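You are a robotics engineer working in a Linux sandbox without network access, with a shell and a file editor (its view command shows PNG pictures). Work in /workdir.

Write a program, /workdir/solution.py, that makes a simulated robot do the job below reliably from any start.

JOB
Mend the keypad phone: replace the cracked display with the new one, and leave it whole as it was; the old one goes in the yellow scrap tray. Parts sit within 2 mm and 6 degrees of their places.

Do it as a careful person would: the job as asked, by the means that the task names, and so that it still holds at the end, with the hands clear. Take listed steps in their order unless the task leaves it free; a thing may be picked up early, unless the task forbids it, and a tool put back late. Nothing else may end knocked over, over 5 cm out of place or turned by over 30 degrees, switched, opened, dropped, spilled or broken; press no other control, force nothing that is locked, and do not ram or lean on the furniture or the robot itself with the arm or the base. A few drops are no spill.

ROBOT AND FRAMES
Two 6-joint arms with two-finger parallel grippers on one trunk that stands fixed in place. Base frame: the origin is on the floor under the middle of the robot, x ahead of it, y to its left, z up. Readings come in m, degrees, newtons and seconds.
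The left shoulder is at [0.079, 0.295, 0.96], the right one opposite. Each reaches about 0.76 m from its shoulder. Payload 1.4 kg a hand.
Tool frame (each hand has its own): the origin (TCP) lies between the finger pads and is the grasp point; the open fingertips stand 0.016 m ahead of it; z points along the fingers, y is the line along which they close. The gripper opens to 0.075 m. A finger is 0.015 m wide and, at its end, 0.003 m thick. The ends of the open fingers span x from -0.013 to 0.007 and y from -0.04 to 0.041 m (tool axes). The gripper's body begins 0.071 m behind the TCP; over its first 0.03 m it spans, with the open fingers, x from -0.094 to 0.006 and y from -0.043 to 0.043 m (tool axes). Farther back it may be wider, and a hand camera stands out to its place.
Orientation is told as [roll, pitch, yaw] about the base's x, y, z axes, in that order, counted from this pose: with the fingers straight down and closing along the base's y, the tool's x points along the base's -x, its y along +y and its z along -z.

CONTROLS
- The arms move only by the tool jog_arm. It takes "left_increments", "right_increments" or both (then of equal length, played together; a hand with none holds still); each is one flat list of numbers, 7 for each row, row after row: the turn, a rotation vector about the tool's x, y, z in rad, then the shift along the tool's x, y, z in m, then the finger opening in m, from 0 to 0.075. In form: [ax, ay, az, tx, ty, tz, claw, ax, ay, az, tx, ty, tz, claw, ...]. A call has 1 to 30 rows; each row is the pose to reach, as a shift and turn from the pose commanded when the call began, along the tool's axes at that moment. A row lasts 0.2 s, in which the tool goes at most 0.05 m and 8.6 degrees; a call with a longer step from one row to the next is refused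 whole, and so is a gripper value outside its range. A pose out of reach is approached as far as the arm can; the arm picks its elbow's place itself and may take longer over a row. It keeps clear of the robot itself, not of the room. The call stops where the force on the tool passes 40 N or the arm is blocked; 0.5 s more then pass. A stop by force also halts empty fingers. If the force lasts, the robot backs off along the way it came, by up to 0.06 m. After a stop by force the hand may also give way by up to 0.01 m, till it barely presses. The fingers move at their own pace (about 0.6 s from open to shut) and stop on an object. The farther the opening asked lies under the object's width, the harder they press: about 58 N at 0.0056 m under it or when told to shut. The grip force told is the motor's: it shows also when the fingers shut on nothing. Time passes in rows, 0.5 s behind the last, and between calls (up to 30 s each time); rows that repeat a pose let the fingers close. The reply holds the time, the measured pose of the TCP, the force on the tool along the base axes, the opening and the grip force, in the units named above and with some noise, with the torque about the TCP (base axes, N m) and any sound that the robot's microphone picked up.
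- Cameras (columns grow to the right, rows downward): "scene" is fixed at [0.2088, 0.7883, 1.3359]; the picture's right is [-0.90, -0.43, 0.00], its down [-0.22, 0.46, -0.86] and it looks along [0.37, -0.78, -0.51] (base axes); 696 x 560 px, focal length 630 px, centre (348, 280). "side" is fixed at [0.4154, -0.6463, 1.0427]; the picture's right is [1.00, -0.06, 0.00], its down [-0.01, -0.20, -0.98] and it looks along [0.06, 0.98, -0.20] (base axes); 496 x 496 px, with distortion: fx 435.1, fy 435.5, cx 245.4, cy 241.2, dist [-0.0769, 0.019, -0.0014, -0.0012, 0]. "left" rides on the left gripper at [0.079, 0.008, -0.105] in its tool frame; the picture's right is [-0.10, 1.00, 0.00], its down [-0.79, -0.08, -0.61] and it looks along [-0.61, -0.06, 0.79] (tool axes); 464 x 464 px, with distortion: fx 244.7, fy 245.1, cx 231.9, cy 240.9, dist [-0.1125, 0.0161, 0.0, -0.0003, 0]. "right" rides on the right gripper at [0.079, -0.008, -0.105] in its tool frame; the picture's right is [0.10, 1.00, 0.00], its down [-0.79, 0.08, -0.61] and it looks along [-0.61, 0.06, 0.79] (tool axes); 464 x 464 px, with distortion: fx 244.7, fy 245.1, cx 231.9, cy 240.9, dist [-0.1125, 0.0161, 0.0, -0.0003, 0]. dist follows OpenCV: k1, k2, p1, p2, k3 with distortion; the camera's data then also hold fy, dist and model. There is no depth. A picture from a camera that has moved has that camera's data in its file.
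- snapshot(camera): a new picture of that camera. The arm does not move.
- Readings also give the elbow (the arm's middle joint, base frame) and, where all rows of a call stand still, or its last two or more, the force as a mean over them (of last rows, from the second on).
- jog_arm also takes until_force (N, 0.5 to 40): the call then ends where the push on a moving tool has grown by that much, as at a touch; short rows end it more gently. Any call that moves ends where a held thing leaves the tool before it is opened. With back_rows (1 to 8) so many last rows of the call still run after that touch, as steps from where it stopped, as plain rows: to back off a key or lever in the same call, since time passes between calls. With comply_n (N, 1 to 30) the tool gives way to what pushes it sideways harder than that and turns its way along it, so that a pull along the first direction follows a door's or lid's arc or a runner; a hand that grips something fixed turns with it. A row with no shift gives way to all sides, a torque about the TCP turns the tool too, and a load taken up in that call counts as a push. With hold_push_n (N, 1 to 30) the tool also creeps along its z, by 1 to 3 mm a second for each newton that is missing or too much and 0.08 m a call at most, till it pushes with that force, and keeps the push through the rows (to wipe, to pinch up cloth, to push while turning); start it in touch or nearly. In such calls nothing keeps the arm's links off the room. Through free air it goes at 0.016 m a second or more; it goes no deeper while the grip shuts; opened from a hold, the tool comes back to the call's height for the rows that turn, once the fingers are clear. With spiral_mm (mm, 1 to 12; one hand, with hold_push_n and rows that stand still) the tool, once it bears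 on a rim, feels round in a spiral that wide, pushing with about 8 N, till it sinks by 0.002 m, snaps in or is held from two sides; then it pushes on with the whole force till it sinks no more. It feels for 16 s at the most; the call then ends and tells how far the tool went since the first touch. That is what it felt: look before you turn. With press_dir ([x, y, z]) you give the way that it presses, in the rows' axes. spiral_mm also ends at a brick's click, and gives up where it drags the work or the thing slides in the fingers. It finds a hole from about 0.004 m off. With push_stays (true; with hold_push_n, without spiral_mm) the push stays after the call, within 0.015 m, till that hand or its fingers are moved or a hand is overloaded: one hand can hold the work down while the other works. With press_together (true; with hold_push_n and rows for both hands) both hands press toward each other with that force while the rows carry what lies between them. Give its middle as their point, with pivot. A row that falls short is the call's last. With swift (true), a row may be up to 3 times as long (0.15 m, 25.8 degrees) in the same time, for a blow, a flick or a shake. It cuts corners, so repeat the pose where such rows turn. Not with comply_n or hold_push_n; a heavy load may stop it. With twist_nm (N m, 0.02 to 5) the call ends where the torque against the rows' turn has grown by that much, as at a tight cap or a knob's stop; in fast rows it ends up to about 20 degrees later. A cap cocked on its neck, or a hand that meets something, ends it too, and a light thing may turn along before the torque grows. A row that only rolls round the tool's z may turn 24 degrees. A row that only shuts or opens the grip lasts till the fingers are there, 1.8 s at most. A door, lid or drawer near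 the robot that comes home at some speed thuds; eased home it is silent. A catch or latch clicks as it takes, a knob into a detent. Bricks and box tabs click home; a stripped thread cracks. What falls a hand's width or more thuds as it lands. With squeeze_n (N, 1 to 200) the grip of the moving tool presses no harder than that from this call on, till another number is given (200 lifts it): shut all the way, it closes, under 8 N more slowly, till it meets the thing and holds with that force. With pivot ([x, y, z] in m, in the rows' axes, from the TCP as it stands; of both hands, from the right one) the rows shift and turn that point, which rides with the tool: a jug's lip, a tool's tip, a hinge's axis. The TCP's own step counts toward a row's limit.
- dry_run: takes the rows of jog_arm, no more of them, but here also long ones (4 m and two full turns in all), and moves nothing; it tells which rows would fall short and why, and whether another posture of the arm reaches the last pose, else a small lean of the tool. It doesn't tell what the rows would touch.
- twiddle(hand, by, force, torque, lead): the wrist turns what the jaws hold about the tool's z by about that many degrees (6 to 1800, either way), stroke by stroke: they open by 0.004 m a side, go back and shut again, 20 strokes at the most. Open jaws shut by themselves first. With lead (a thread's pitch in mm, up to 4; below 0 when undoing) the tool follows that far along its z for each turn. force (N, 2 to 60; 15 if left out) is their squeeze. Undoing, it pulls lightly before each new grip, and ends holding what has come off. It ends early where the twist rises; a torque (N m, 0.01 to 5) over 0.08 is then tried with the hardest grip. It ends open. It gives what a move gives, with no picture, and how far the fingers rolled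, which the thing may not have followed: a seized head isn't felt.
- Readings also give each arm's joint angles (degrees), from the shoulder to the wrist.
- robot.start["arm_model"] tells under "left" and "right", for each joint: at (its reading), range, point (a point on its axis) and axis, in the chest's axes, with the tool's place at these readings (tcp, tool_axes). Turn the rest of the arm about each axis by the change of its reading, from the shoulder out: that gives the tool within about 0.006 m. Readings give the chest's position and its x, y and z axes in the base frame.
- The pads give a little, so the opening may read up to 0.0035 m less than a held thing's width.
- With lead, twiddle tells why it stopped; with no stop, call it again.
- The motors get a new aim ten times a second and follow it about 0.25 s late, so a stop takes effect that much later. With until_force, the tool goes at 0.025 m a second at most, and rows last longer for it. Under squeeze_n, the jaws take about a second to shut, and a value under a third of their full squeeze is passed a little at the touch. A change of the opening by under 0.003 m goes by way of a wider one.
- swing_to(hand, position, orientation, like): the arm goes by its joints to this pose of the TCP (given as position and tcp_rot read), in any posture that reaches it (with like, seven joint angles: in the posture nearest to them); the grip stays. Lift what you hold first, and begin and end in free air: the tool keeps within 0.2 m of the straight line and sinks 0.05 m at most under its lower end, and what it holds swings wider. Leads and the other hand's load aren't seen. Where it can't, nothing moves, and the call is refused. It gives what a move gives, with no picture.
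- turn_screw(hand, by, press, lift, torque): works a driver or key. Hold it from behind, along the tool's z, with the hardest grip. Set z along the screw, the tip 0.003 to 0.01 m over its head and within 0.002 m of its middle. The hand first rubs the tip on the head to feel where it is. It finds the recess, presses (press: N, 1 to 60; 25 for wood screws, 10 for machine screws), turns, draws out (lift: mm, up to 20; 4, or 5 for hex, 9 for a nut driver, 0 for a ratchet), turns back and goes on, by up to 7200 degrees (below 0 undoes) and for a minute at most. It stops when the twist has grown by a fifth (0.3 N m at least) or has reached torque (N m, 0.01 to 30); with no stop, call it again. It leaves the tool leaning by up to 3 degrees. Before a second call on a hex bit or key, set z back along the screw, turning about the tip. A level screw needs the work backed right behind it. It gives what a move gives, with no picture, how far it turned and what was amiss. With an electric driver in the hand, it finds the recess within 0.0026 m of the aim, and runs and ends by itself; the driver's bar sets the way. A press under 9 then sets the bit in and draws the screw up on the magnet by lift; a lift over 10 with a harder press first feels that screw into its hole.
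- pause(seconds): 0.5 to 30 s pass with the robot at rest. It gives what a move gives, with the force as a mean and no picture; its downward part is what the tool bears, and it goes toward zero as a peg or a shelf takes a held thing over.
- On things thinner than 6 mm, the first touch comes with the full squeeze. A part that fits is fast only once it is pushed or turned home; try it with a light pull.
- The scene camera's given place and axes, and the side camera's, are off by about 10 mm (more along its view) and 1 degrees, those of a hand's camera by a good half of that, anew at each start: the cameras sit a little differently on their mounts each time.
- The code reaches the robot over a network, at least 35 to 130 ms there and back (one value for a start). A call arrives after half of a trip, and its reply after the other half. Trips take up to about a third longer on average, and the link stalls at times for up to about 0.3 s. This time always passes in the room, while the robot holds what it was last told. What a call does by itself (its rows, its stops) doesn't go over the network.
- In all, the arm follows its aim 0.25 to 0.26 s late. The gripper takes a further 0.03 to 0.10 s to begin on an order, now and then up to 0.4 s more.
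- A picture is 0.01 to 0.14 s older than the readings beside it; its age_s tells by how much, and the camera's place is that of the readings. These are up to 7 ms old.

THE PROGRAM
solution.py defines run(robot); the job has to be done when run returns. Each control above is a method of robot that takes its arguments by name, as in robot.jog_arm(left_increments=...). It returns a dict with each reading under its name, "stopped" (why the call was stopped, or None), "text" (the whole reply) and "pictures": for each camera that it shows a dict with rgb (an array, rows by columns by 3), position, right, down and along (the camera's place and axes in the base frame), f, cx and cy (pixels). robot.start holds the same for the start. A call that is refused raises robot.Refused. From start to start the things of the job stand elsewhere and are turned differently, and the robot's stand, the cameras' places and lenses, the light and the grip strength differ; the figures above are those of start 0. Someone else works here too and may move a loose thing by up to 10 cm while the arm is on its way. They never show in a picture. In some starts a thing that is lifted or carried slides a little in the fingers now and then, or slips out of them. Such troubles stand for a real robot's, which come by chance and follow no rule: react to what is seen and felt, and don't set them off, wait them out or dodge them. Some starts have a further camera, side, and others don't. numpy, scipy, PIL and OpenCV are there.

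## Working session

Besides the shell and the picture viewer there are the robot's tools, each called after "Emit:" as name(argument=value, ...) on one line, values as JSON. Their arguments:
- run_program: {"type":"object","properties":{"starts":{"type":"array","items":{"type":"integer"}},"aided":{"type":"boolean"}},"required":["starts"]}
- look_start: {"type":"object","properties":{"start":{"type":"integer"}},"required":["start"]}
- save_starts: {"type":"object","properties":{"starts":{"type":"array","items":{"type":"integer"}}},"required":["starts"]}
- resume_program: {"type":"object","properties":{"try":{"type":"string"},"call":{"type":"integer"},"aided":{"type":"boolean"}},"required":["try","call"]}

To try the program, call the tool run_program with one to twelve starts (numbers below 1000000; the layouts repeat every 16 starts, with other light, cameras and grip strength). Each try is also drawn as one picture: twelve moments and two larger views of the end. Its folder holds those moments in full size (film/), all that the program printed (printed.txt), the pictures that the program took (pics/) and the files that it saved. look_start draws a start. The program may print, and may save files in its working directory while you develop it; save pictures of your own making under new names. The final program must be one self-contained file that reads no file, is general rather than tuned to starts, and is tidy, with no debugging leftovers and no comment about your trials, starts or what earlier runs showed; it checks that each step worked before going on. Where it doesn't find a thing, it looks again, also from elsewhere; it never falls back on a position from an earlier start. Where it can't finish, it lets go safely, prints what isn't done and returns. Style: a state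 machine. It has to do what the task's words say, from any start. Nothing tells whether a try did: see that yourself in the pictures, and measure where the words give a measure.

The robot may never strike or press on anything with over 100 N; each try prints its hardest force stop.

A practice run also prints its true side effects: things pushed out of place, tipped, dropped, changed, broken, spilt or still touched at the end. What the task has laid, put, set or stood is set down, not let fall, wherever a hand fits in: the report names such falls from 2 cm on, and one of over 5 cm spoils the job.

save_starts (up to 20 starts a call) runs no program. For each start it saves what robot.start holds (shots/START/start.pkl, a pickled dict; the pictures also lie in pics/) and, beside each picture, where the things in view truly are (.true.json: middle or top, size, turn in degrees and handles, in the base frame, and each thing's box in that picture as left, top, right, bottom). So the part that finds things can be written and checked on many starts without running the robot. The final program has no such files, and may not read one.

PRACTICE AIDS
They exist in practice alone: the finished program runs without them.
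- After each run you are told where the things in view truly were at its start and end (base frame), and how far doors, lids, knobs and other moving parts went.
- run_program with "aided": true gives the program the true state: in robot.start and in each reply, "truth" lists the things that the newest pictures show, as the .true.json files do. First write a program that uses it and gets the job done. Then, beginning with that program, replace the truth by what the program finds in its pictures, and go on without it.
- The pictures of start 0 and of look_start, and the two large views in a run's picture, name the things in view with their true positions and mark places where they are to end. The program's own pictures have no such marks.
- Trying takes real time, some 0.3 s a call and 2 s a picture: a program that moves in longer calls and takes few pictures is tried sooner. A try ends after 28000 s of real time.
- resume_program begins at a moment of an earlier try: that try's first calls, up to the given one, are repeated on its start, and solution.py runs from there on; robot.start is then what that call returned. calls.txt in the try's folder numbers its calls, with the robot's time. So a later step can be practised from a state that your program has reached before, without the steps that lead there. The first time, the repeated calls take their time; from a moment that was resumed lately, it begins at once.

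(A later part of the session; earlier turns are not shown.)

```bash
cd /workdir && sed -n 560,1100p dev/sol.py; cat dev/trace.py dev/mk.sh
```

```text
                raise Setback(f'the {self.holding.name} left the fingers')

    def follow(self, path, fine=False):
        """Go through these poses, each joint's aim leading by as much as friction holds it back.

        In a fine move the sideways joints get there early and are shaken free of their friction."""
        joints = [self.joints]
        for goal in path:
            joints.append(self.solve(goal, joints[-1]))
            if joints[-1] is None:
                raise Setback('a pose is out of reach')
        joints, count = np.array(joints), len(path)
        aims = joints[1:] + FRICTION * np.clip(np.diff(joints, axis=0) * count / .25, -1, 1)
        if fine:
            rows = np.arange(1, count + 1)
            shake = (-1.0) ** rows * (1.7 - 1.3 * rows / count) * (rows < count)
            aims = np.where(UPRIGHT, aims, joints[np.minimum(2 * rows, count)] + np.outer(shake, FRICTION))
        self.send([self.arm.forward(aim)[0] for aim in aims])

    def move(self, goal, stride=12):
        self.follow(line(self.pose, goal, stride))

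    def creep(self, goal):
        self.follow(line(self.pose, goal, max(1.5, norm((goal - self.pose)[:3, 3]) / 16), 7), fine=True)

    def nudge(self, height):
        self.send(line(self.aim, raised(self.aim, height), 2, 2))

    def press(self, force, wiggle=0.0):
        """Push straight down with this force, and circle the aim by wiggle."""
        joints = self.joints
        torques = -force * np.degrees(self.arm.forward(joints)[1][2]) / 1000
        aim = self.arm.forward(joints + torques / STIFFNESS)[0]
        circling = [pose(wiggle * np.cos(a), wiggle * np.sin(a)) @ aim for a in np.arange(8) * np.pi / 2]
        self.send(line(self.aim, aim, 4) + (circling + [aim] if wiggle else []))

    def relax(self):
        self.press(-.5)

    def grip(self, opening, squeeze=None):
        self.opening = opening
        self.send([self.aim] * 2, **({'squeeze_n': squeeze} if squeeze else {}))


# ---------------------------------------------------------------- the things on the bench

class Fixture:
    """A thing that lies flat on the bench. It is spotted by a patch: colour, height and range of area."""

    def __init__(self, name, shape, patch):
        self.name, self.shape, self.patch, self.pose = name, shape, patch, None

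    def distance(self, frame):
        return self.shape.distance((inv(self.pose) @ frame)[:3, 3])


class Part:
    """A part of the phone. Its place is kept relative to the fixture or the hand that bears it."""

    def __init__(self, name, shape, seat, grip_x, depths, width, opening, squeeze, clear, pushes, check=None):
        self.name, self.shape, self.check = name, shape, check
        self.seat = seat  # its pose in the vice
        self.grip_x, self.depths = grip_x, depths  # fingertips: along it, and least and most above its bottom
        self.width, self.opening, self.squeeze = width, opening, squeeze
        self.clear = clear  # the height above its seat from which on nothing touches it
        self.pushes = pushes  # rising forces with which it is pushed home
        self.base, self.offset, self.fast = None, np.eye(4), False

    @property
    def pose(self):
        return self.base.pose @ self.offset

    def put(self, base, frame):
        self.base, self.offset = base, inv(base.pose) @ frame

    def grip(self, tilt, turn=0):
        """The hand's pose in the part's frame, with the fingers tilted away from the robot."""
        return pose(self.grip_x, 0, np.mean(self.depths) + 6.7 * np.sin(np.radians(tilt)), turn, -tilt)


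def display(name, check):
    return Part(name, DISPLAY, pose(26, 0, 35), 0, (0.0, 2.4), 33, 45, 25, 4, (6, 9, 12, 15), check)


# ---------------------------------------------------------------- the job

Step = namedtuple('Step', 'part fixture goals')  # goals: the part's possible poses on the fixture

HIGH, LOW = 63, 48  # heights of the fingertips on their way: over the phone, and elsewhere
TILTS = range(0, 29, 4)
MOST_TILT = 37
MOST_TRIES = 8
NEAR = (6, 6, 4, 1.5, 1.5, 4)  # slack of a fit: a fixture seen from close by
FAR = (20, 20, 15, 3, 3, 6)  # a fixture seen from afar
LYING = (6, 6, 3, 2, 2, 6)  # a part that lies where it was put
FALLEN = (8, 8, 10, 12, 12, 8)  # a part that may lie anyhow
HELD = (4, 1, 3, 2, 5, 2)  # a part between the fingers


class Job:
    """The state machine. Each state is a method that returns the next state, or None at the end."""

    def __init__(self, robot):
        self.link = Link(robot)
        self.hands = [Hand(self.link, 'left'), Hand(self.link, 'right')]
        self.hand = self.hands[0]
        self.vice = Fixture('phone', CLOSED_PHONE, (RED, 40, 1500, 11000))
        self.mat = Fixture('ribbed mat', RIBBED_MAT, (GREEN, 2, 12000, 60000))
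        self.spares = Fixture('spares mat', SPARES_MAT, (GREEN, 2, 2500, 11000))
        self.tray = Fixture('scrap tray', TRAY, (YELLOW, 14, 3000, 24000))
        self.fixtures = [self.vice, self.mat, self.spares, self.tray]
        self.cover = Part('cover', COVER, pose(0, 0, 33), 0, (1.0, 5.0), 47.4, 66, 45, 11, (7, 13, 19, 25, 30))
        self.frame = Part('display frame', FRAME, pose(0, 0, 35), 18, (0.2, 3.2), 39.3, 53, 35, 6, (6, 10, 14, 18))
        self.old, self.new = display('cracked display', is_cracked), display('new display', is_whole)
        self.parts = [self.cover, self.frame, self.old, self.new]
        self.steps = [Step(self.cover, self.mat, lambda: [self.mat.pose @ pose(0, RIBS[2].y, 10.5)]),
                      Step(self.frame, self.mat, lambda: [self.mat.pose @ pose(0, RIBS[1].y, 13.6)]),
                      Step(self.old, self.tray, self.tray_goals)]
        self.steps += [Step(part, self.vice, lambda part=part: [self.vice.pose @ part.seat])
                       for part in (self.new, self.frame, self.cover)]
        self.tries = 0
        self.grip = None  # the hand's planned pose in the frame of the part
        self.stopover = None  # a free place on the bench, where one grip cannot do the whole way

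    def run(self):
        state = self.survey
        while state:
            print(state.__name__, self.part.name if self.steps else '')
            try:
                state = state()
            except (Setback, self.link.robot.Refused) as setback:
                print(setback)
                self.tries += 1
                state = None if state == self.finish else self.recover if self.tries < MOST_TRIES else self.finish
        for step in self.steps:
            print(f'Not done: the {step.part.name} is not put in its place on the {step.fixture.name}.')

    @property
    def part(self):
        return self.steps[0].part

    # ---- seeing

    def placed_parts(self):
        return [part for part in self.parts if part.base]

    def nearest_fixture(self, frame):
        return min(self.fixtures, key=lambda fixture: fixture.distance(frame))

    def spot(self, view, fixture):
        """Look for a fixture all over the picture."""
        mask = view.without([self.hand.holding] if self.hand.holding else [])
        for guess in view.patches(*fixture.patch):
            seen = view.locate(fixture.shape, guess, FAR, fixture.shape.radius / 2, 90, mask=mask, share=.4)
            if seen is not None:
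                fixture.pose = pose(*seen[:2, 3], 0, yaw_of(seen))
                return True
        return False

    def fixed_views(self):
        for camera in ('scene', 'side'):
            if camera in self.link.gains:
                yield View(self.link.picture(camera), self.link.gains[camera])

    def wide_views(self):
        """Views of the whole bench, each from another place."""
        yield from self.fixed_views()
        for y in (150, 330, -30, -200):
            outlook = pose(370, y, 180)
            hands = [self.hand] if self.hand.holding else self.hands
            hand = next((hand for hand in hands if hand.reaches(outlook)), None)
            if hand:
                self.use(hand)
                self.travel(outlook)
                yield hand.view()

    def look(self, reach=0):
        """Take a picture with the working hand, and find the held part and the nearest fixture in it."""
        hand = self.hand
        view = hand.view()
        if hand.holding:
            self.see_held(view, hand.holding)
        fixture = self.nearest_fixture(hand.pose)
        mask = view.without(self.placed_parts())
        for more, turn in ((reach, 8), (45, 20)):
            seen = view.locate(fixture.shape, fixture.pose, NEAR, more, turn, mask=mask)
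            if seen is not None:
                fixture.pose = hand.level(view, seen)
                return view, fixture
        return view, None

    def see_held(self, view, part):
        for reach in (0, 15):
            seen = view.locate(part.shape, part.pose, HELD, reach, 4)
            if seen is not None:
                part.put(self.hand, seen)
                return
        print(f'the {part.name} is not made out between the fingers')

    def see_part(self, view, slack=LYING, reach=0, turn=0, heights=(0,), guess=None):
        part = self.part
        guess = part.pose if guess is None else guess
        seen = view.locate(part.shape, guess, slack, reach, turn, heights, check=part.check)
        if seen is not None and not part.fast:
            part.put(self.nearest_fixture(seen), seen)
        return seen is not None

    # ---- moving

    def clearance(self, frame):
        return HIGH if self.vice.pose is None or self.vice.distance(frame) < 45 else LOW

    def above(self, frame):
        return raised(frame, max(22, self.clearance(frame) - frame[2, 3]))

    def travel(self, goal):
        """Rise clear, then go to goal on a low way that passes over everything."""
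        hand = self.hand
        lack = self.clearance(hand.pose) - hand.pose[2, 3]
        if lack > 6:
            hand.move(raised(hand.pose, lack))
        hand.follow([raised(p, max(0, self.clearance(p) - p[2, 3])) for p in line(hand.pose, goal, 22)])

    def withdraw(self):
        hand = self.hand
        if apart(hand.pose, hand.home) > 30:
            hand.move(raised(hand.pose, max(0, HIGH - hand.pose[2, 3])))
            self.travel(hand.home)

    def use(self, hand):
        if hand is not self.hand:
            self.withdraw()
            self.hand = hand

    def let_go(self):
        hand, part = self.hand, self.hand.holding
        hand.relax()
        part.put(self.nearest_fixture(part.pose), part.pose)
        hand.holding = None
        hand.grip(part.opening)
        hand.move(self.above(hand.pose), 5)

    # ---- planning

    def tray_goals(self):
        """Poses just over the tray's floor that face a shoulder, nose up where the reach calls for it."""
        goals = []
        for pitch, hand in product(range(0, MOST_TILT, 6), self.hands):
            x, y = self.tray.pose[:2, 3] - hand.arm.points[0, :2]
            facing = pose(*self.tray.pose[:3, 3], np.degrees(np.arctan2(y, x)))
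            goals.append(facing @ pose(-10, 0, 7 + 18 * np.sin(np.radians(pitch)), 0, -pitch))
        return goals

    def free_places(self):
        """Poses on the bare bench beside the vice, where the part and the fingers have room."""
        room = self.part.shape.radius + 22
        others = [part for part in self.placed_parts() if part is not self.part]
        spots = [self.vice.pose @ pose(x, y) for x in range(-100, 21, 30) for y in range(-330, 331, 30)]
        spots = [spot for spot in spots if self.nearest_fixture(spot).distance(spot) > room
                 and all(apart(spot, other.pose) > room + other.shape.radius for other in others)]
        spots.sort(key=lambda spot: apart(spot, self.part.pose))
        return [spot @ pose(yaw=yaw) for yaw in (0, 60, -60) for spot in spots[:10]]

    def workable(self, hand, frame, spare=0):
        return lean_of(frame) < MOST_TILT and hand.reaches(frame, spare) and hand.reaches(self.above(frame), spare)

    def choose_grip(self, source, goals):
        """The least tilted hand and grip that can take the part at source and bring it to a goal."""
        hands = sorted(self.hands, key=lambda hand: hand is not self.hand)
        for tilt, hand, turn in product(TILTS, hands, (0, 180)):
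            grip = self.part.grip(tilt, turn)
            if self.workable(hand, source @ grip, 3) and any(self.workable(hand, g @ grip, 3) for g in goals):
                return hand, grip
        return None

    def goal(self):
        """Where the held part is to go, or None if this hand cannot bring it there."""
        goals = self.steps[0].goals() if self.stopover is None else [self.stopover]
        return next((g for g in goals if self.workable(self.hand, g @ inv(self.part.offset))), None)

    # ---- states

    def survey(self):
        pictures = self.link.robot.start['pictures']
        views = [hand.view(pictures[hand.side]) for hand in self.hands]
        views.append(View(pictures['scene'], self.link.gains['scene']))
        for hand in self.hands:
            hand.anchor_aim()
        self.hand = self.hands[1]
        self.use(self.hands[0])
        missing = [f for f in self.fixtures if not any(self.spot(view, f) for view in views)]
        for view in self.wide_views() if missing else ():
            missing = [f for f in missing if not self.spot(view, f)]
            if not missing:
                break
        if missing:
            print('Not found:', ', '.join(f.name for f in missing))
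            return self.finish
        self.vice.shape = VICE
        for part in (self.cover, self.frame, self.old):
            part.base, part.offset, part.fast = self.vice, part.seat, True
        square = pose(*self.spares.pose[:2, 3], 14, (yaw_of(self.spares.pose) + 45) % 90 - 45)
        self.new.put(self.spares, square)
        return self.plan

    def plan(self):
        self.tries += 1
        if self.tries > MOST_TRIES:
            return self.finish
        source, goals = self.part.pose, self.steps[0].goals()
        choice, self.stopover = self.choose_grip(source, goals), None
        for place in () if choice else self.free_places():
            choice = self.choose_grip(source, [place])
            if choice and self.choose_grip(place, goals):
                self.stopover = place
                break
            choice = None
        if not choice:
            print(f'No hand reaches the {self.part.name} and its place.')
            return self.finish
        self.use(choice[0])
        self.grip = choice[1]
        return self.approach

    def approach(self):
        part = self.part
        expected = part.pose
        self.hand.opening = part.opening
        self.travel(raised(self.above(expected @ self.grip), 8))
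        view, _ = self.look(25)
        if not self.see_part(view, LYING, 20, 10):
            return self.search
        moved = untwist(inv(expected) @ part.pose)
        return self.plan if norm(moved[:3]) > 30 or norm(moved[3:]) > 12 else self.grasp

    def grasp(self):
        hand, part = self.hand, self.part
        play = min(3.5, (part.opening - part.width) / 2 - 2.5)
        for height in (12, 1.5):
            hand.creep(part.pose @ raised(self.grip, height))
            if not self.see_part(self.look()[0]):
                return self.search
            error = (inv(part.pose) @ hand.pose - self.grip)[:3, 3]
            if abs(error[1]) > play or abs(error[0]) > 5:
                return self.plan
        for _ in range(3):
            excess = (inv(part.pose) @ hand.pose - self.grip)[2, 3]
            if excess > .5:
                hand.nudge(-excess)
        hand.relax()
        hand.grip(part.width - 12, part.squeeze)
        seen = self.see_part(self.look()[0])
        depth = np.mean(part.depths) + (inv(part.pose) @ hand.pose - self.grip)[2, 3]
        if not seen or abs(hand.width - part.width) > 2 or not part.depths[0] - .5 < depth < part.depths[1]:
            hand.grip(part.opening)
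            return self.plan
        part.put(hand, part.pose)
        hand.holding = part
        return self.lift

    def lift(self):
        """Draw the part straight up, out of its catches if it has any."""
        hand, part = self.hand, self.part
        start, fast, part.fast = hand.pose, part.fast, False
        hand.move(raised(start, 24), 2 if fast else 3)
        for _ in range(4):
            if hand.pose[2, 3] > start[2, 3] + 10:
                return self.carry
            hand.nudge(10)
        part.fast = fast
        self.let_go()
        return self.plan

    def carry(self):
        hand, part, fixture = self.hand, self.part, self.steps[0].fixture
        for _ in range(4):
            goal = self.goal()
            if goal is None:
                break
            self.travel(self.above(goal @ inv(part.offset)))
            view, found = self.look(25)
            if self.stopover is not None:
                return self.set_down
            if found is not fixture:
                if not (self.spot(view, fixture) or any(self.spot(v, fixture) for v in self.wide_views())):
                    break
            elif self.goal() is not None and apart(self.goal(), part.pose) < 20:
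                return self.seat if fixture is self.vice else self.set_down
        self.tries += 1
        self.stopover = next((p for p in self.free_places() if self.workable(hand, p @ inv(part.offset))), None)
        return self.carry if self.stopover is not None and self.tries < MOST_TRIES else self.finish

    def set_down(self):
        hand, part = self.hand, self.part
        for height in (12, -1):
            goal = self.goal()
            if goal is None:
                return self.carry
            hand.creep(raised(goal, height) @ inv(part.offset))
            if height > 0:
                found = self.look()[1]
                if self.stopover is None and found is not self.steps[0].fixture:
                    return self.carry
        self.let_go()
        view, _ = self.look()
        seen = self.see_part(view, LYING, 20, 15) or self.see_part(view, FALLEN, 30, 30, (0, -8))
        if self.stopover is not None:
            return self.plan
        fixture = self.steps[0].fixture
        if not seen and fixture is not self.tray:
            return self.search
        return self.advance if fixture.distance(part.pose) == 0 and part.pose[2, 3] < 25 else self.plan

    def seat_error(self):
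        return untwist(inv(self.vice.pose @ self.part.seat) @ self.part.pose)

    def seat(self):
        hand, part = self.hand, self.part
        catches, lead = self.link.catches, np.zeros(2)
        for _ in range(6):
            hand.creep(self.vice.pose @ part.seat @ pose(*lead, part.clear) @ inv(part.offset))
            found = self.look()[1]
            error = self.seat_error()
            if found is self.vice and norm(error[:2]) < 1.2 and abs(error[5]) < 1.5:
                hand.creep(self.vice.pose @ part.seat @ pose(*lead, 0) @ inv(part.offset))
                for force in part.pushes:
                    hand.press(force, 2)
                    if self.link.catches > catches or self.seat_error()[2] > 3:
                        break
                if self.link.catches > catches:
                    self.let_go()
                    return self.inspect
                self.look()
                hand.relax()
            lead = np.clip(lead - .4 * error[:2], -2, 2)
            hand.move(raised(hand.pose, part.clear + 12 - self.seat_error()[2]), 4)
        raise Setback(f'the {part.name} does not snap in')

    def inspect(self):
        view, found = self.look()
        if found is not self.vice or not self.see_part(view):
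            return self.search
        error = self.seat_error()
        if norm(error[:3]) > 1.5 or norm(error[3:]) > 3:
            return self.plan
        self.part.base, self.part.offset, self.part.fast = self.vice, self.part.seat, True
        return self.advance

    def advance(self):
        self.steps.pop(0)
        self.tries = 0
        return self.plan if self.steps else self.finish

    def recover(self):
        """After a setback: go on if the part is still held, else look where it is."""
        hand, part = self.hand, self.hand.holding
        if not self.part.base:
            return self.survey
        if part:
            hand.grip(hand.opening)
            return self.carry
        return self.search

    def search(self):
        """Look for the part from higher up, round the place where it was last, then from other places."""
        part = self.part
        last = pose(*part.pose[:2, 3], 0, yaw_of(part.pose))
        for x, y in ((0, 0), (0, 110), (0, -110), (-90, 0), (70, 0)):
            centre = pose(x, y) @ last
            outlooks = [pose(centre[0, 3] - back, centre[1, 3], 110, 0, -tilt)
                        for back, tilt in ((0, 0), (30, 10), (60, 20), (110, 25))]
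            choices = [(h, o) for o in outlooks for h in (self.hand, *self.hands) if h.reaches(o)]
            if not choices:
                continue
            self.use(choices[0][0])
            self.hand.opening = 75
            self.travel(choices[0][1])
            view, _ = self.look(25)
            fast, part.fast = part.fast, False
            if self.see_part(view, FALLEN, 120, 180, (0, 13, 26, 38), centre):
                error = self.seat_error()
                if fast and norm(error[:3]) < 3 and norm(error[3:]) < 5:
                    part.base, part.offset, part.fast = self.vice, part.seat, True
                return self.plan
            part.fast = fast
        print(f'The {part.name} is not to be found.')
        return self.finish

    def finish(self):
        """Put down what is still held and take the hand away."""
        hand = self.hand
        if hand.holding:
            for _ in range(12):
                height = hand.pose[2, 3]
                hand.press(6)
                if hand.pose[2, 3] > height - 1.5:
                    break
            self.let_go()
        self.withdraw()
        return None


def run(robot):
    Job(robot).run()


# ======== dev tracing
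import sys as _sys, pickle as _pickle, time as _time
np.set_printoptions(precision=1, suppress=True, linewidth=220)
_LOG, _N, _J = [], [0], []
def _say(*a):
    with open('say.txt', 'a') as f: _print(*a, file=f)
_print = print
def print(*a):
    _print(*a); _say('==', *a)
def _who():
    f, o = _sys._getframe(2), []
    while f and f.f_code.co_name != 'run':
        if not f.f_code.co_name.startswith(('_', '<')) and f.f_code.co_name not in ('send', 'follow'): o.append(f.f_code.co_name)
        f = f.f_back
    return '.'.join(o[::-1][-2:])
def _six(T): return np.r_[T[:3, 3], Rotation.from_matrix(T[:3, :3]).as_euler('xyz', degrees=True)].round(1)
_call = Link.call
def _c(self, name, **k):
    _N[0] += 1
    try: r = _call(self, name, **k)
    except Exception as e:
        _say(_N[0], 'REFUSED', name, e); raise
    self.last = r
    h = [l for l in r['text'].splitlines() if 'heard' in l]
    if h or r.get('stopped'): _say('   !!', _N[0], name, h, r.get('stopped'))
    if name == 'swing_to': _say(_N[0], 'swing', np.array(k['position']) * 1000, np.array(k['orientation']), '->', np.array(r[k['hand'] + '_position']) * 1000, r[k['hand'] + '_tcp_rot'], r['time_s'])
    if r.get('truth'): _LOG.append(dict(kind='truth', n=_N[0], truth=r['truth']))
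    return r
Link.call = _c
_send, _follow = Hand.send, Hand.follow
def _f(self, path, fine=False):
    self._goal = path[-1]; self._q0 = self.joints
    _follow(self, path, fine)
def _s(self, aims, **k):
    g = self.__dict__.pop('_goal', None); w = _who()
    try: _send(self, aims, **k)
    finally:
        r = self.link.last
        if self.side + '_wrist_force' in r:
            _say(_N[0], self.side[0], w, 't', r['time_s'], _six(self.pose), '' if g is None else 'err ' + str(_six(inv(levelled(g)) @ self.pose)[:3] - _six(inv(levelled(g)) @ g)[:3]), 'lag', (self.reading - self.aim)[:3, 3], 'F', r[self.side + '_wrist_force'], 'w', round(self.width, 1), 'el', round(self.angles[3]))
            if g is not None: _LOG.append(dict(kind='move', n=_N[0], who=w, side=self.side, q0=self._q0, q=self.joints, qg=self.solve(g, self.joints), qa=self.arm.inverse(self.aim, self.joints), rows=len(aims)))
Hand.send, Hand.follow = _s, _f
_locate, _fit = View.locate, View.fit
_FITS = []
def _ft(self, *a):
    r = _fit(self, *a); _FITS.append(r); return r
def _l(self, shape, guess, slack, reach=0, turn=0, heights=(0,), **k):
    _FITS.clear(); t = _time.time(); r = _locate(self, shape, guess, slack, reach, turn, heights, **k)
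    b = max(_FITS, key=lambda s: 3 * s.matched - s.shown)
    name = next((n for n, v in globals().items() if v is shape), 'fingers')
    _say('     ', _N[0], name, 'reach', reach, 'OK' if r is not None else 'FAIL', f'{b.matched}/{b.shown}', 'd', _six(inv(guess) @ b.pose), round(_time.time() - t, 1))
    _LOG.append(dict(kind='fit', n=_N[0], name=name, cam=self.pose.copy(), guess=guess, pose=b.pose, ok=r is not None, slack=slack, mask=np.packbits((self.mask if k.get('mask') is None else k['mask']) > 0), matched=b.matched, shown=b.shown))
    return r
View.locate, View.fit = _l, _ft
_se = Job.seat_error
def _e(self):
    r = _se(self); _say('      seat error', r); return r
Job.seat_error = _e
_sp = Job.see_part
def _p(self, *a, **k):
    r = _sp(self, *a, **k)
    if self.grip is not None: _say('      hand in part', _six(inv(self.part.pose) @ self.hand.pose), 'grip', _six(self.grip), 'rise', round(self.hand.rise, 1), 'lean', _six(rigid(self.hand.lean, 0))[3:])
    return r
Job.see_part = _p
_sh = Job.see_held
def _h(self, view, part):
    _sh(self, view, part); _say('      held', _six(inv(part.offset)))
Job.see_held = _h
def run(robot):
    try:
        _J.append(Job(robot)); _J[0].run()
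    except Exception:
        import traceback; _say(traceback.format_exc()); raise
    finally:
        _pickle.dump(_LOG, open('log.pkl', 'wb'))
#!/bin/bash
cd /workdir; cat dev/sol.py "$@" > solution.py; python3 -c "import solution"
```

```bash
cd /workdir && cut -c1-200 runs/021_start3/say.txt | sed -n 1,210p
```

```text
      0 fingers reach 24 OK 90/92 d [-1.7  7.  -1.1 -0.1 -0.1  0.1] 2.0
      0 fingers reach 24 OK 92/92 d [-2.8  0.7 -1.5  0.6  0.2 -0.1] 1.8
== survey cover
1 swing [307.9 248.3 969.1] [ 0.4 -0.1  0.1] -> [307.9 248.5 969.1] [0.4, -0.1, 0.1] 4.8
2 swing [272.1 -12.2 969.4] [ 0.3 -0.   0.2] -> [272.2 -12.2 969.4] [0.4, 0.0, 0.2] 5.6
3 r withdraw.move t 6.4 [272.1 -12.1 214.3   0.4   0.    0.2] err [-0.1  0.  -0.1] lag [-0.1 -0.  -0.1] F [-0.9, -0.2, -0.6] w 74.8 el 76
4 r withdraw.travel t 10.0 [ 269.3 -323.1  198.2   -0.5    0.3    0.3] err [-0.7 -3.1 -1.8] lag [-0.3 -1.   1.7] F [-0.9, 0.9, 0.2] w 74.8 el 114
      4 CLOSED_PHONE reach 50.566787519082126 OK 258/309 d [ 8.3 -0.5 -4.4  0.5  1.4  3.7] 0.5
      4 RIBBED_MAT reach 72.40338389882064 OK 209/241 d [ 5.   1.  -4.9  1.1  1.3 16. ] 0.4
      4 SPARES_MAT reach 29.449108645254444 OK 88/88 d [  2.5  -5.   -1.4  -1.2   1.2 -65.3] 0.2
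      4 TRAY reach 36.19478553604096 OK 66/66 d [ 11.4  -5.5 -16.7  -0.4   2.  -15.5] 0.2
== plan cover
== approach cover
5 l approach.travel t 13.9 [435.  206.   71.7  -0.2   0.2   3.6] err [-1.  -1.2  0.7] lag [-2.6  2.   3.6] F [-5.2, 1.7, 0.9] w 65.9 el 84
      6 VICE reach 25 OK 134/160 d [ 2.2 -8.  -0.2 -0.2  1.  -0.1] 0.2
      6 COVER reach 20 OK 139/142 d [-0.  -0.   0.6 -0.1  0.8  0. ] 0.2
      hand in part [-4.1  6.7 39.  -0.  -0.8  0. ] grip [0. 0. 3. 0. 0. 0.] rise 0.1 lean [ 0.2 -1.  -0. ]
== grasp cover
7 l grasp.creep t 18.2 [440.8 199.9  47.9  -0.1  -0.3   3.7] err [ 1.1  0.1 -0.1] lag [-1.   0.6  3. ] F [-3.3, 0.6, -0.3] w 65.9 el 82
      8 VICE reach 0 OK 127/130 d [ 0.2 -0.2  0.2 -0.   0.5 -0. ] 0.0
      8 COVER reach 0 OK 140/142 d [-0.1 -0.   0.4 -0.1  0.4  0. ] 0.0
      hand in part [ 1.   0.1 15.1 -0.1 -0.8  0.1] grip [0. 0. 3. 0. 0. 0.] rise -0.1 lean [ 0.3 -1.4 -0. ]
9 l grasp.creep t 20.6 [444.3 198.9  40.4  -0.2  -1.1   3.7] err [ 3.9 -1.   2.9] lag [ 2.  -0.3  6. ] F [-0.3, 0.5, 1.9] w 65.9 el 82
      10 VICE reach 0 OK 126/127 d [-0.3  0.8 -0.2  0.1  0.   0.1] 0.1
      10 COVER reach 0 OK 140/142 d [-0.1  0.   0.2 -0.1  0.3  0. ] 0.0
      hand in part [ 4.4 -1.2  7.7 -0.3 -1.2  0.1] grip [0. 0. 3. 0. 0. 0.] rise 0.1 lean [ 0.2 -1.4 -0. ]
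11 l grasp.nudge t 22.0 [444.8 199.1  35.   -0.3  -1.    3.8]  lag [ 2.5 -0.1  5.2] F [-0.7, -0.6, 1.6] w 65.9 el 82
12 l relax.press t 22.9 [443.6 199.9  34.9  -0.2  -0.8   3.8]  lag [-1.4  1.  -1.3] F [-0.5, -0.7, -1.4] w 65.9 el 82
   !! 13 jog_arm ['heard: pop'] None
13 l grasp.grip t 24.5 [443.8 200.4  34.7  -0.1  -0.9   3.8]  lag [-1.3  1.5 -1.5] F [3.8, -0.4, -0.3] w 47.2 el 82
      14 VICE reach 0 OK 117/117 d [ 0.4 -0.3  0.5 -0.2  0.  -0. ] 0.1
      14 COVER reach 0 OK 118/120 d [-0.  -0.   0.4 -0.2  0.2  0.1] 0.0
      hand in part [ 3.7  0.1  1.6  0.1 -1.   0.1] grip [0. 0. 3. 0. 0. 0.] rise -0.4 lean [ 0.4 -1.5 -0. ]
== lift cover
15 l lift.move t 27.8 [443.4 200.6  56.5   0.4  -0.5   3.7] err [-0.6  0.3 -2.1] lag [-2.6  0.7 -7.5] F [0.1, 1.0, -1.8] w 47.2 el 80
== carry cover
16 l travel.move t 28.6 [441.6 200.7  61.    0.5   0.    3.7] err [-1.8  0.2 -2. ] lag [-3.7  0.5 -7.4] F [1.2, 0.4, -0.6] w 47.2 el 80
17 l carry.travel t 32.0 [346.2 487.   48.7   0.1  -0.9  16. ] err [-2.1  0.9  0.7] lag [-0.6 -0.1  2.8] F [-4.5, -2.3, 0.2] w 47.2 el 100
      18 COVER reach 0 OK 120/120 d [-0.2 -0.1  0.1 -0.2  0.1  0.1] 0.0
      held [ 3.9  0.2  1.5  0.2 -1.1 -0.1]
      18 RIBBED_MAT reach 25 OK 119/125 d [ 20.4 -11.7   0.3  -1.8  -0.4  -0.1] 0.2
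19 l carry.travel t 33.4 [369.5 480.9  48.4  -0.   -0.9  16.1] err [-1.9 -1.3  0.4] lag [-1.6  1.3  2.6] F [-3.7, -2.3, -0.1] w 47.2 el 95
      20 COVER reach 0 OK 119/119 d [-0.1  0.   0.1 -0.   0.1 -0.1] 0.0
      held [ 4.   0.1  1.3  0.3 -1.2 -0. ]
      20 RIBBED_MAT reach 25 OK 131/136 d [-1.  -2.1  1.8  0.3 -0.1 -0.2] 0.2
== set_down cover
21 l set_down.creep t 37.6 [370.4 481.1  22.8   0.1  -0.9  16.1] err [-0.2  1.  -1. ] lag [1.9 2.2 3.9] F [-0.2, -0.5, 0.7] w 47.2 el 96
      22 COVER reach 0 OK 120/120 d [0.  0.  0.1 0.  0.  0. ] 0.0
      held [ 3.9  0.1  1.2  0.2 -1.2 -0. ]
      22 RIBBED_MAT reach 0 OK 129/136 d [ 0.   0.7 -0.1  0.6 -0.4 -0.1] 0.0
23 l set_down.creep t 40.0 [370.8 481.9  11.1   0.2  -1.2  15.8] err [0.4 1.2 0.4] lag [2.6 2.7 5.2] F [1.7, 0.6, 2.8] w 47.2 el 98
24 l relax.press t 41.0 [370.1 482.4  11.3   0.1  -1.2  15.9]  lag [-0.9  0.4 -0.8] F [-2.2, -1.1, 0.2] w 47.2 el 98
25 l let_go.grip t 42.1 [370.4 482.3  11.3   0.1  -1.2  15.9]  lag [-0.6  0.3 -0.8] F [0.4, 0.2, -0.7] w 66.1 el 98
26 l let_go.move t 44.4 [368.7 481.6  46.6  -0.   -0.8  16. ] err [-1.8 -0.3 -1.4] lag [-3.7 -1.9 -6.4] F [-0.1, -0.2, -3.2] w 66.1 el 96
      27 RIBBED_MAT reach 0 OK 151/157 d [-0.2  1.1  0.7 -0.1  0.1  0.1] 0.0
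      27 COVER reach 20 OK 132/142 d [ 0.4 -0.6  0.2  0.3  1.   0. ] 0.2
      hand in part [ 1.9 -0.6 36.  -0.1 -1.9 -0.1] grip [0. 0. 3. 0. 0. 0.] rise -1.1 lean [ 1.1 -0.4 -0. ]
== advance cover
== plan display frame
== approach display frame
28 l approach.travel t 48.1 [456.5 200.7  72.3  -0.3   0.2   3.8] err [-1.8 -0.4  1.3] lag [0.1 2.1 3.7] F [-6.4, 1.4, 0.4] w 53.3 el 75
      29 VICE reach 25 OK 131/139 d [-2.5 -0.2 -0.3  0.8  1.1 -0.1] 0.2
      29 FRAME reach 20 OK 179/182 d [-0.   0.   0.3 -0.1  0.3 -0. ] 0.1
      hand in part [17.2  0.9 38.4 -1.1 -1.   0.2] grip [18.   0.   1.7  0.   0.   0. ] rise -0.5 lean [ 0.4 -1.6 -0. ]
== grasp display frame
30 l grasp.creep t 52.4 [459.2 199.9  49.2  -0.1  -0.4   3.8] err [ 1.8 -0.2  0.5] lag [-0.2  0.4  3.8] F [-4.4, 0.8, 0.4] w 53.3 el 74
      31 VICE reach 0 OK 124/125 d [ 0.7 -0.1 -0.4 -0.  -0.3  0. ] 0.0
      31 FRAME reach 0 OK 181/182 d [-0.  -0.1  0.2  0.   0.5  0.1] 0.0
      hand in part [19.6  0.  14.6 -0.2 -0.1  0.2] grip [18.   0.   1.7  0.   0.   0. ] rise -0.2 lean [ 0.4 -1.3 -0. ]
32 l grasp.creep t 54.7 [458.7 200.3  38.7  -0.1  -0.3   3.8] err [1.  0.4 0.5] lag [ 3.2 -0.1  6. ] F [0.0, 0.2, 2.2] w 53.3 el 75
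      33 VICE reach 0 OK 108/109 d [ 0.1 -0.1  0.   0.1  0.1 -0. ] 0.0
      33 FRAME reach 0 OK 178/182 d [ 0.  -0.  -0.  -0.1  0.3  0. ] 0.0
      hand in part [18.9  0.5  3.9 -0.3 -0.3  0.3] grip [18.   0.   1.7  0.   0.   0. ] rise -0.2 lean [ 0.2 -1.4 -0. ]
34 l grasp.nudge t 55.9 [458.5 200.2  36.4  -0.2  -0.2   3.8]  lag [ 3.  -0.2  6. ] F [0.2, -0.6, 1.0] w 53.3 el 76
35 l relax.press t 56.9 [457.9 200.5  37.3  -0.2  -0.1   3.9]  lag [-0.8  0.5 -0.4] F [-1.1, 0.3, -1.0] w 53.3 el 76
36 l grasp.grip t 58.5 [458.  200.4  37.2  -0.3  -0.1   3.9]  lag [-0.7  0.5 -0.5] F [0.6, 0.2, 0.1] w 39.1 el 76
      37 VICE reach 0 OK 123/124 d [ 0.4  0.8  0.4 -0.1  0.   0.1] 0.0
      37 FRAME reach 0 OK 154/154 d [-0.  -0.1  0.1 -0.   0.2  0. ] 0.0
      hand in part [18.   0.   2.1 -0.3 -0.1  0.2] grip [18.   0.   1.7  0.   0.   0. ] rise -0.6 lean [ 0.3 -1.4 -0. ]
== lift display frame
   !! 38 jog_arm ['heard: pop'] None
38 l lift.move t 61.6 [456.9 201.   58.5  -0.1   0.5   4. ] err [-1.3  0.4 -2.6] lag [-3.2  0.7 -8.2] F [0.6, -0.1, -2.2] w 39.1 el 73
== carry display frame
39 l carry.travel t 64.5 [405.3 415.9  48.5  -0.1  -0.5  15.8] err [1.9 0.4 0.5] lag [ 0.5 -2.5  3.4] F [-1.6, -0.1, 0.1] w 39.1 el 92
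      40 FRAME reach 0 OK 119/154 d [-0.1  0.   0.1  0.5  0.5  0.1] 0.0
      held [18.1 -0.   2.1 -0.8 -0.6  0.1]
      40 RIBBED_MAT reach 25 OK 72/76 d [-4.7 -2.4  1.3 -0.  -0.4  0.5] 0.2
== set_down display frame
41 l set_down.creep t 68.3 [399.4 410.8  27.5  -0.8  -0.7  16.4] err [-0.3 -0.6 -0.3] lag [2.4 0.2 4.6] F [-0.1, 0.0, 1.2] w 39.1 el 96
      42 FRAME reach 0 OK 153/154 d [ 0.1 -0.1 -0.1 -0.3 -0.2 -0.1] 0.0
      held [18.1  0.1  2.2 -0.5 -0.4  0.2]
      42 RIBBED_MAT reach 0 OK 71/74 d [-0.7  0.6 -0.8 -0.4 -0.1  0.2] 0.0
43 l set_down.creep t 71.1 [399.  411.5  15.3  -0.5  -0.6  16.5] err [ 0.3 -0.8  0.6] lag [3.3 0.2 5.4] F [0.2, 0.0, 1.2] w 39.1 el 97
44 l relax.press t 72.1 [398.2 411.   15.4  -0.5  -0.4  16.6]  lag [-1.  -0.5 -0.9] F [-1.9, -0.3, 0.3] w 39.1 el 97
45 l let_go.grip t 73.3 [398.6 410.8  15.4  -0.5  -0.5  16.5]  lag [-0.6 -0.7 -0.9] F [-0.6, 0.1, -0.6] w 53.4 el 97
46 l let_go.move t 75.3 [397.4 410.7  47.4  -0.6  -0.1  16.6] err [-1.2  0.2 -0.6] lag [-3.4 -0.9 -5.5] F [1.2, -0.5, -1.2] w 53.4 el 95
      47 RIBBED_MAT reach 0 OK 86/86 d [ 0.1  0.1  0.3  0.1 -0.2 -0. ] 0.0
      47 FRAME reach 20 OK 182/182 d [-0.  -0.1 -0.7 -0.   1.1  0. ] 0.1
      hand in part [16.9  0.  34.9 -0.6 -1.1  0.2] grip [18.   0.   1.7  0.   0.   0. ] rise -1.7 lean [ 0.5 -0.6 -0. ]
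== advance display frame
== plan cracked display
== approach cracked display
48 l approach.travel t 78.6 [464.1 200.3  71.5   0.4   0.3   3.8] err [-2.2 -0.7  0.5] lag [-0.7 -0.4  3.2] F [-6.9, 1.6, 0.3] w 45.1 el 70
      49 VICE reach 25 OK 159/162 d [-2.1 -0.7 -1.1  0.2  0.8 -0.1] 0.2
      49 DISPLAY reach 20 OK 118/118 d [-0.2 -0.   0.3  0.2  0.2 -0. ] 0.1
      hand in part [-0.9  0.4 38.   0.2 -0.6  0.2] grip [0.  0.  1.2 0.  0.  0. ] rise -0.3 lean [ 0.3 -1.4 -0. ]
== grasp cracked display
50 l grasp.creep t 82.8 [465.6 200.9  48.5   0.1  -0.3   3.7] err [0.4 0.8 0.3] lag [2.4 0.4 6. ] F [-3.6, 0.8, 0.2] w 45.1 el 71
      51 VICE reach 0 OK 156/156 d [ 1.   0.8  0.1 -0.  -0.   0.2] 0.1
      51 DISPLAY reach 0 OK 118/118 d [-0.  -0.1  0.  -0.2  0.  -0.1] 0.0
      hand in part [ 0.2 -0.2 13.7  0.2 -0.3 -0. ] grip [0.  0.  1.2 0.  0.  0. ] rise -0.4 lean [ 0.3 -1.4 -0. ]
52 l grasp.creep t 85.2 [465.3 201.4  36.8   0.3   0.1   3.7] err [-0.8  0.5 -0.9] lag [ 1.4 -0.1  4.8] F [-2.1, -0.5, 2.3] w 45.1 el 72
      53 VICE reach 0 OK 153/154 d [ 0.3  0.3  0.   0.1 -0.2  0. ] 0.1
      53 DISPLAY reach 0 OK 116/118 d [-0.1 -0.   0.  -0.1  0.4 -0.1] 0.0
      hand in part [-0.7  0.2  1.9  0.2  0.2 -0.1] grip [0.  0.  1.2 0.  0.  0. ] rise -0.5 lean [ 0.3 -1.2 -0. ]
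54 l grasp.nudge t 86.6 [465.2 201.2  36.9   0.2   0.3   3.7]  lag [ 1.3 -0.3  5.7] F [-1.1, 0.2, 1.4] w 45.1 el 72
55 l grasp.nudge t 87.6 [464.7 201.1  35.6   0.2   0.4   3.7]  lag [ 0.8 -0.4  5.1] F [-0.8, -0.2, 0.7] w 45.1 el 72
56 l relax.press t 88.6 [464.8 201.   36.1   0.3   0.5   3.6]  lag [-0.1  0.1 -0.8] F [0.2, -0.4, -0.3] w 45.1 el 72
57 l grasp.grip t 94.3 [464.8 199.   36.2   0.2   0.4   3.7]  lag [-0.1 -1.9 -0.7] F [1.7, -1.6, -0.1] w 38.0 el 72
      58 VICE reach 0 OK 153/154 d [-0.3  0.7  0.4  0.   0.   0. ] 0.1
      58 DISPLAY reach 0 OK 90/90 d [ 0.3 -0.7 -0.5 -0.1  0.1 -0.1] 0.0
      hand in part [-1.3 -3.   1.2  0.2  0.3 -0.2] grip [0.  0.  1.2 0.  0.  0. ] rise -0.8 lean [ 0.2 -1.2 -0. ]
59 l grasp.grip t 95.7 [464.8 198.6  36.1   0.    0.4   3.7]  lag [-0.1 -2.3 -0.5] F [2.1, -0.4, -0.1] w 45.1 el 72
== plan cracked display
== approach cracked display
60 l travel.move t 97.2 [462.4 197.7  61.8   0.3   0.9   3.6] err [-2.4 -0.8 -1.2] lag [-4.1 -0.6 -6.9] F [-4.1, 1.3, -2.1] w 45.1 el 69
61 l approach.travel t 98.0 [465.5 201.5  70.1  -0.1   0.2   3.7] err [-0.5 -0.3 -0.9] lag [-2.5 -1.9 -6.6] F [2.9, -1.9, -1.3] w 45.1 el 69
      62 VICE reach 25 OK 160/161 d [ 0.1 -0.1  0.1 -0.1 -0.1  0.1] 0.2
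      62 DISPLAY reach 20 OK 118/118 d [-0.1 -0.   0.2  0.2  0.3  0.1] 0.1
      hand in part [-0.2 -0.3 35.1  0.1  0.3 -0.2] grip [0.  0.  1.2 0.  0.  0. ] rise -1.0 lean [ 0.3 -1.1 -0. ]
== grasp cracked display
63 l grasp.creep t 102.0 [466.3 202.5  48.7   0.   -0.2   3.9] err [0.4 0.6 0.5] lag [2.4 0.2 6.2] F [1.0, -0.1, 1.7] w 45.1 el 72
      64 VICE reach 0 OK 156/157 d [ 0.  -0.8 -0.6  0.   0.2 -0.1] 0.1
      64 DISPLAY reach 0 OK 116/118 d [-0.1 -0.1  0.2 -0.1  0.1 -0.1] 0.0
      hand in part [ 0.3  1.1 14.6 -0.  -0.4  0. ] grip [0.  0.  1.2 0.  0.  0. ] rise -0.3 lean [ 0.3 -1.3 -0. ]
65 l grasp.creep t 104.4 [464.7 201.6  36.1  -0.    0.2   3.9] err [-1.5  0.6 -1.6] lag [0.3 0.2 3.8] F [-2.8, 0.7, 2.3] w 45.1 el 72
      66 VICE reach 0 OK 153/154 d [-0.  -0.9  0.2  0.  -0.  -0.1] 0.0
      66 DISPLAY reach 0 OK 115/118 d [-0.  -0.  -0.  -0.1  0.3  0. ] 0.0
      hand in part [-1.   1.5  1.2 -0.   0.2  0.3] grip [0.  0.  1.2 0.  0.  0. ] rise -0.5 lean [ 0.2 -1.3 -0. ]
67 l relax.press t 105.5 [464.8 201.9  36.6  -0.    0.3   4. ]  lag [-0.6  0.5 -0.9] F [-2.2, 0.2, 0.1] w 45.1 el 72
   !! 68 jog_arm ['heard: pop'] None
68 l grasp.grip t 107.3 [465.  200.8  37.3  -0.2   0.3   4. ]  lag [-0.4 -0.6 -0.2] F [-2.8, -0.1, 1.0] w 33.1 el 72
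      69 VICE reach 0 OK 154/155 d [-0.1  0.3  0.1  0.   0.   0.1] 0.0
      69 DISPLAY reach 0 OK 63/63 d [ 0.3  0.2 -0.4 -0.1  0.  -0. ] 0.0
      hand in part [-0.7  0.3  2.4 -0.3  0.3  0.3] grip [0.  0.  1.2 0.  0.  0. ] rise -0.6 lean [ 0.2 -1.3 -0. ]
== lift cracked display
70 l lift.move t 110.5 [463.2 200.9  58.8  -0.1   0.8   4. ] err [-2.2  0.4 -2.5] lag [-4.   0.6 -8.2] F [0.8, 0.0, -1.9] w 33.1 el 70
== carry cracked display
71 l carry.travel t 113.5 [504.1 -22.2  48.3  -0.5 -23.7 -35.8] err [ 0.3 -0.9  0.3] lag [-0.1  2.5  3.6] F [-5.2, 5.2, 0.4] w 33.1 el 59
      72 DISPLAY reach 0 OK 47/63 d [ 0.6  0.  -0.1 -0.3 -2.3 -0.1] 0.0
      held [-1.3  0.3  2.5  0.1  2.6  0.4]
      72 TRAY reach 25 OK 72/75 d [-19.2  -5.3  -2.7  -1.8   0.9  -0.5] 0.2
== set_down cracked display
73 l set_down.creep t 118.2 [485.8 -19.5  27.8  -0.  -15.2 -36.4] err [0.2 0.2 1.2] lag [ 1.9 -1.2  5.1] F [-5.7, 4.7, 0.4] w 33.1 el 46
      74 DISPLAY reach 0 OK 63/63 d [ 0.   0.  -0.8 -0.2  1.9  0. ] 0.0
      held [-1.4  0.2  3.3  0.2  0.7  0.4]
      74 TRAY reach 0 OK 73/74 d [-0.6  1.7  1.9  1.3  0.8  0.5] 0.0
75 l set_down.creep t 120.8 [486.1 -17.4  14.1   0.1 -17.  -36.1] err [ 0.2  1.1 -0.1] lag [-0.8  2.  -4. ] F [1.7, -1.4, -1.0] w 33.1 el 49
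76 l relax.press t 121.6 [487.1 -17.1  16.8   0.1 -16.9 -36. ]  lag [-0.2  1.2  0.6] F [-5.4, 4.2, 0.9] w 33.1 el 48
77 l let_go.grip t 122.6 [487.3 -18.1  17.7   0.1 -17.1 -36. ]  lag [0.1 0.2 1.5] F [0.2, -0.5, 0.1] w 45.0 el 48
78 l let_go.move t 124.6 [487.2 -17.4  45.5   0.1 -17.  -36. ] err [-0.5  0.5 -2.5] lag [-1.5  1.7 -9.4] F [3.0, -2.4, -1.0] w 45.0 el 45
      79 TRAY reach 0 OK 81/82 d [ 0.6  0.4  0.5 -0.1  0.2  0. ] 0.0
      79 DISPLAY reach 20 OK 80/118 d [-0.8 -1.2 -6.  -1.  -1.  -0.9] 0.2
      hand in part [ 8.2 -0.5 36.4  1.3  1.5  1.3] grip [0.  0.  1.2 0.  0.  0. ] rise -0.1 lean [ 0.3 -3.3  0. ]
== advance cracked display
== plan new display
== approach new display
80 l approach.travel t 128.5 [360.2 -23.3  53.2   0.1  -0.1  24.7] err [-1.   0.2 -2.8] lag [-0.2  3.  -6. ] F [5.3, -3.0, -1.2] w 45.0 el 70
      81 SPARES_MAT reach 25 OK 77/77 d [-6.1 -5.7  4.3  1.3 -0.1 -0.1] 0.2
      81 DISPLAY reach 20 OK 115/118 d [-0.6  0.  -2.   0.  -0.5  0.1] 0.2
      hand in part [ 7.4 -5.9 37.1  0.2  1.8 -0.1] grip [0.  0.  1.2 0.  0.  0. ] rise -4.6 lean [-0.2 -2.   0. ]
== grasp new display
82 l grasp.creep t 133.0 [352.6 -19.8  24.5   0.1  -0.4  24.7] err [ 1.2  0.5 -0.7] lag [-0.3  2.  -3.5] F [1.7, -2.4, -0.8] w 45.0 el 76
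      83 SPARES_MAT reach 0 OK 72/72 d [-0.6  0.5 -0.7  0.2 -0.1 -0. ] 0.0
      83 DISPLAY reach 0 OK 115/118 d [ 0.2 -0.  -0.3 -0.  -0.  -0.1] 0.0
      hand in part [ 1.2 -0.1 13.7  0.3  0.3  0. ] grip [0.  0.  1.2 0.  0.  0. ] rise -3.9 lean [-0.2 -1.8  0. ]
84 l grasp.creep t 135.4 [352.5 -20.1  15.1   0.   -0.5  24.8] err [ 0.3 -0.4  0.7] lag [ 2.4 -2.   6.4] F [1.7, -1.6, 2.2] w 45.0 el 78
      85 SPARES_MAT reach 0 OK 70/71 d [ 0.  -0.3 -0.5  0.1  0.1  0.1] 0.0
      85 DISPLAY reach 0 OK 116/118 d [ 0.3 -0.1 -0.3 -0.1  0.  -0.2] 0.0
      hand in part [ 1.1 -0.2  4.4  0.1  0.2  0.2] grip [0.  0.  1.2 0.  0.  0. ] rise -3.4 lean [-0.4 -1.7  0. ]
86 l grasp.nudge t 136.5 [352.5 -19.2  11.9   0.1  -0.2  24.9]  lag [ 2.4 -1.1  5.9] F [-0.2, 0.6, 1.8] w 45.0 el 78
87 l relax.press t 137.5 [351.4 -18.3  11.6   0.3  -0.1  24.9]  lag [-1.3  1.7 -1.7] F [-1.7, 2.1, -0.2] w 45.0 el 78
88 l grasp.grip t 139.3 [352.6 -19.   12.2   0.1  -0.2  24.9]  lag [-0.1  0.9 -1.1] F [0.4, -0.4, -0.5] w 33.2 el 78
      89 SPARES_MAT reach 0 OK 72/72 d [ 0.   0.4  0.4 -0.1  0.1  0. ] 0.0
      89 DISPLAY reach 0 OK 59/64 d [ 0.8  0.1  0.6  0.4 -0.3 -1.4] 0.0
      hand in part [-0.1  0.5  0.  -0.2  0.6  1.7] grip [0.  0.  1.2 0.  0.  0. ] rise -3.8 lean [-0.4 -1.8  0. ]
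== lift new display
90 l lift.move t 141.7 [350.7 -17.6  33.3   0.6   0.   24.9] err [-1.3  2.3 -2.8] lag [-3.8  3.  -8.5] F [-0.2, 0.8, -1.8] w 33.2 el 76
== carry new display
91 l travel.move t 142.7 [349.4 -15.5  46.2   0.9   0.1  25. ] err [-0.3  2.4 -1.8] lag [-2.8  3.4 -7.6] F [-0.8, -0.2, -1.7] w 33.2 el 76
92 l carry.travel t 145.8 [464.7 202.   63.5   0.2   0.7   5.5] err [-1.1  1.3  0.5] lag [-0.3 -1.8  3.2] F [-2.2, -0.5, 0.5] w 33.2 el 67
      93 DISPLAY reach 0 OK 45/61 d [ 0.1  0.   0.2 -0.  -1.   0.2] 0.0
      held [-0.2  0.5 -0.2 -0.1  1.6  1.5]
      93 VICE reach 25 OK 153/153 d [ 0.4  0.8 -3.3 -0.6 -0.2  0.2] 0.2
== seat new display
94 l seat.creep t 150.0 [465.9 202.7  38.9  -0.1   1.4   5.3] err [0.  0.3 0.1] lag [ 2.2 -0.1  5.8] F [0.2, 0.1, 1.1] w 33.2 el 69
      95 DISPLAY reach 0 OK 62/62 d [-0.1  0.1 -0.1  0.4  1.1  0.3] 0.0
      held [-0.1  0.4 -0.1 -0.5  0.6  1.2]
      95 VICE reach 0 OK 157/157 d [ 0.3 -0.7 -0.2 -0.  -0.2 -0. ] 0.0
      seat error [0.1 1.3 4.2 0.5 1.  0.2]
      seat error [0.1 1.3 4.2 0.5 1.  0.2]
96 l seat.move t 151.3 [464.8 202.8  47.4   0.3   2.3   5.2] err [-1.4 -0.  -3.5] lag [-3.4  0.2 -9.2] F [0.3, 0.2, -1.1] w 33.2 el 67
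97 l seat.creep t 153.4 [466.1 201.   36.7  -0.6   0.7   5.2] err [-0.2 -0.1 -2.2] lag [-1.7  0.2 -4.9] F [5.9, -0.8, -1.0] w 33.2 el 71
      98 DISPLAY reach 0 OK 62/62 d [-0.2  0.   0.2  0.2  0.1  0.2] 0.0
      held [ 0.1  0.3 -0.3 -0.7  0.4  1.1]
      98 VICE reach 0 OK 155/155 d [ 0.2 -0.6  0.3 -0.  -0.  -0.1] 0.0
      seat error [-0.2  0.2  1.7  0.2  0.2  0.5]
99 l seat.creep t 155.6 [466.  200.5  35.9  -0.6   0.5   4.9] err [-0.6  0.1  1.2] lag [-0.5  0.1  2.2] F [2.8, -0.8, 2.0] w 33.2 el 72
100 l seat.press t 158.8 [465.9 201.4  35.4  -0.6   0.3   5. ]  lag [ 2.3 -1.5 15.5] F [1.5, -1.3, 6.4] w 33.2 el 72
      seat error [-0.7  0.5  0.7  0.2 -0.1  0.2]
```

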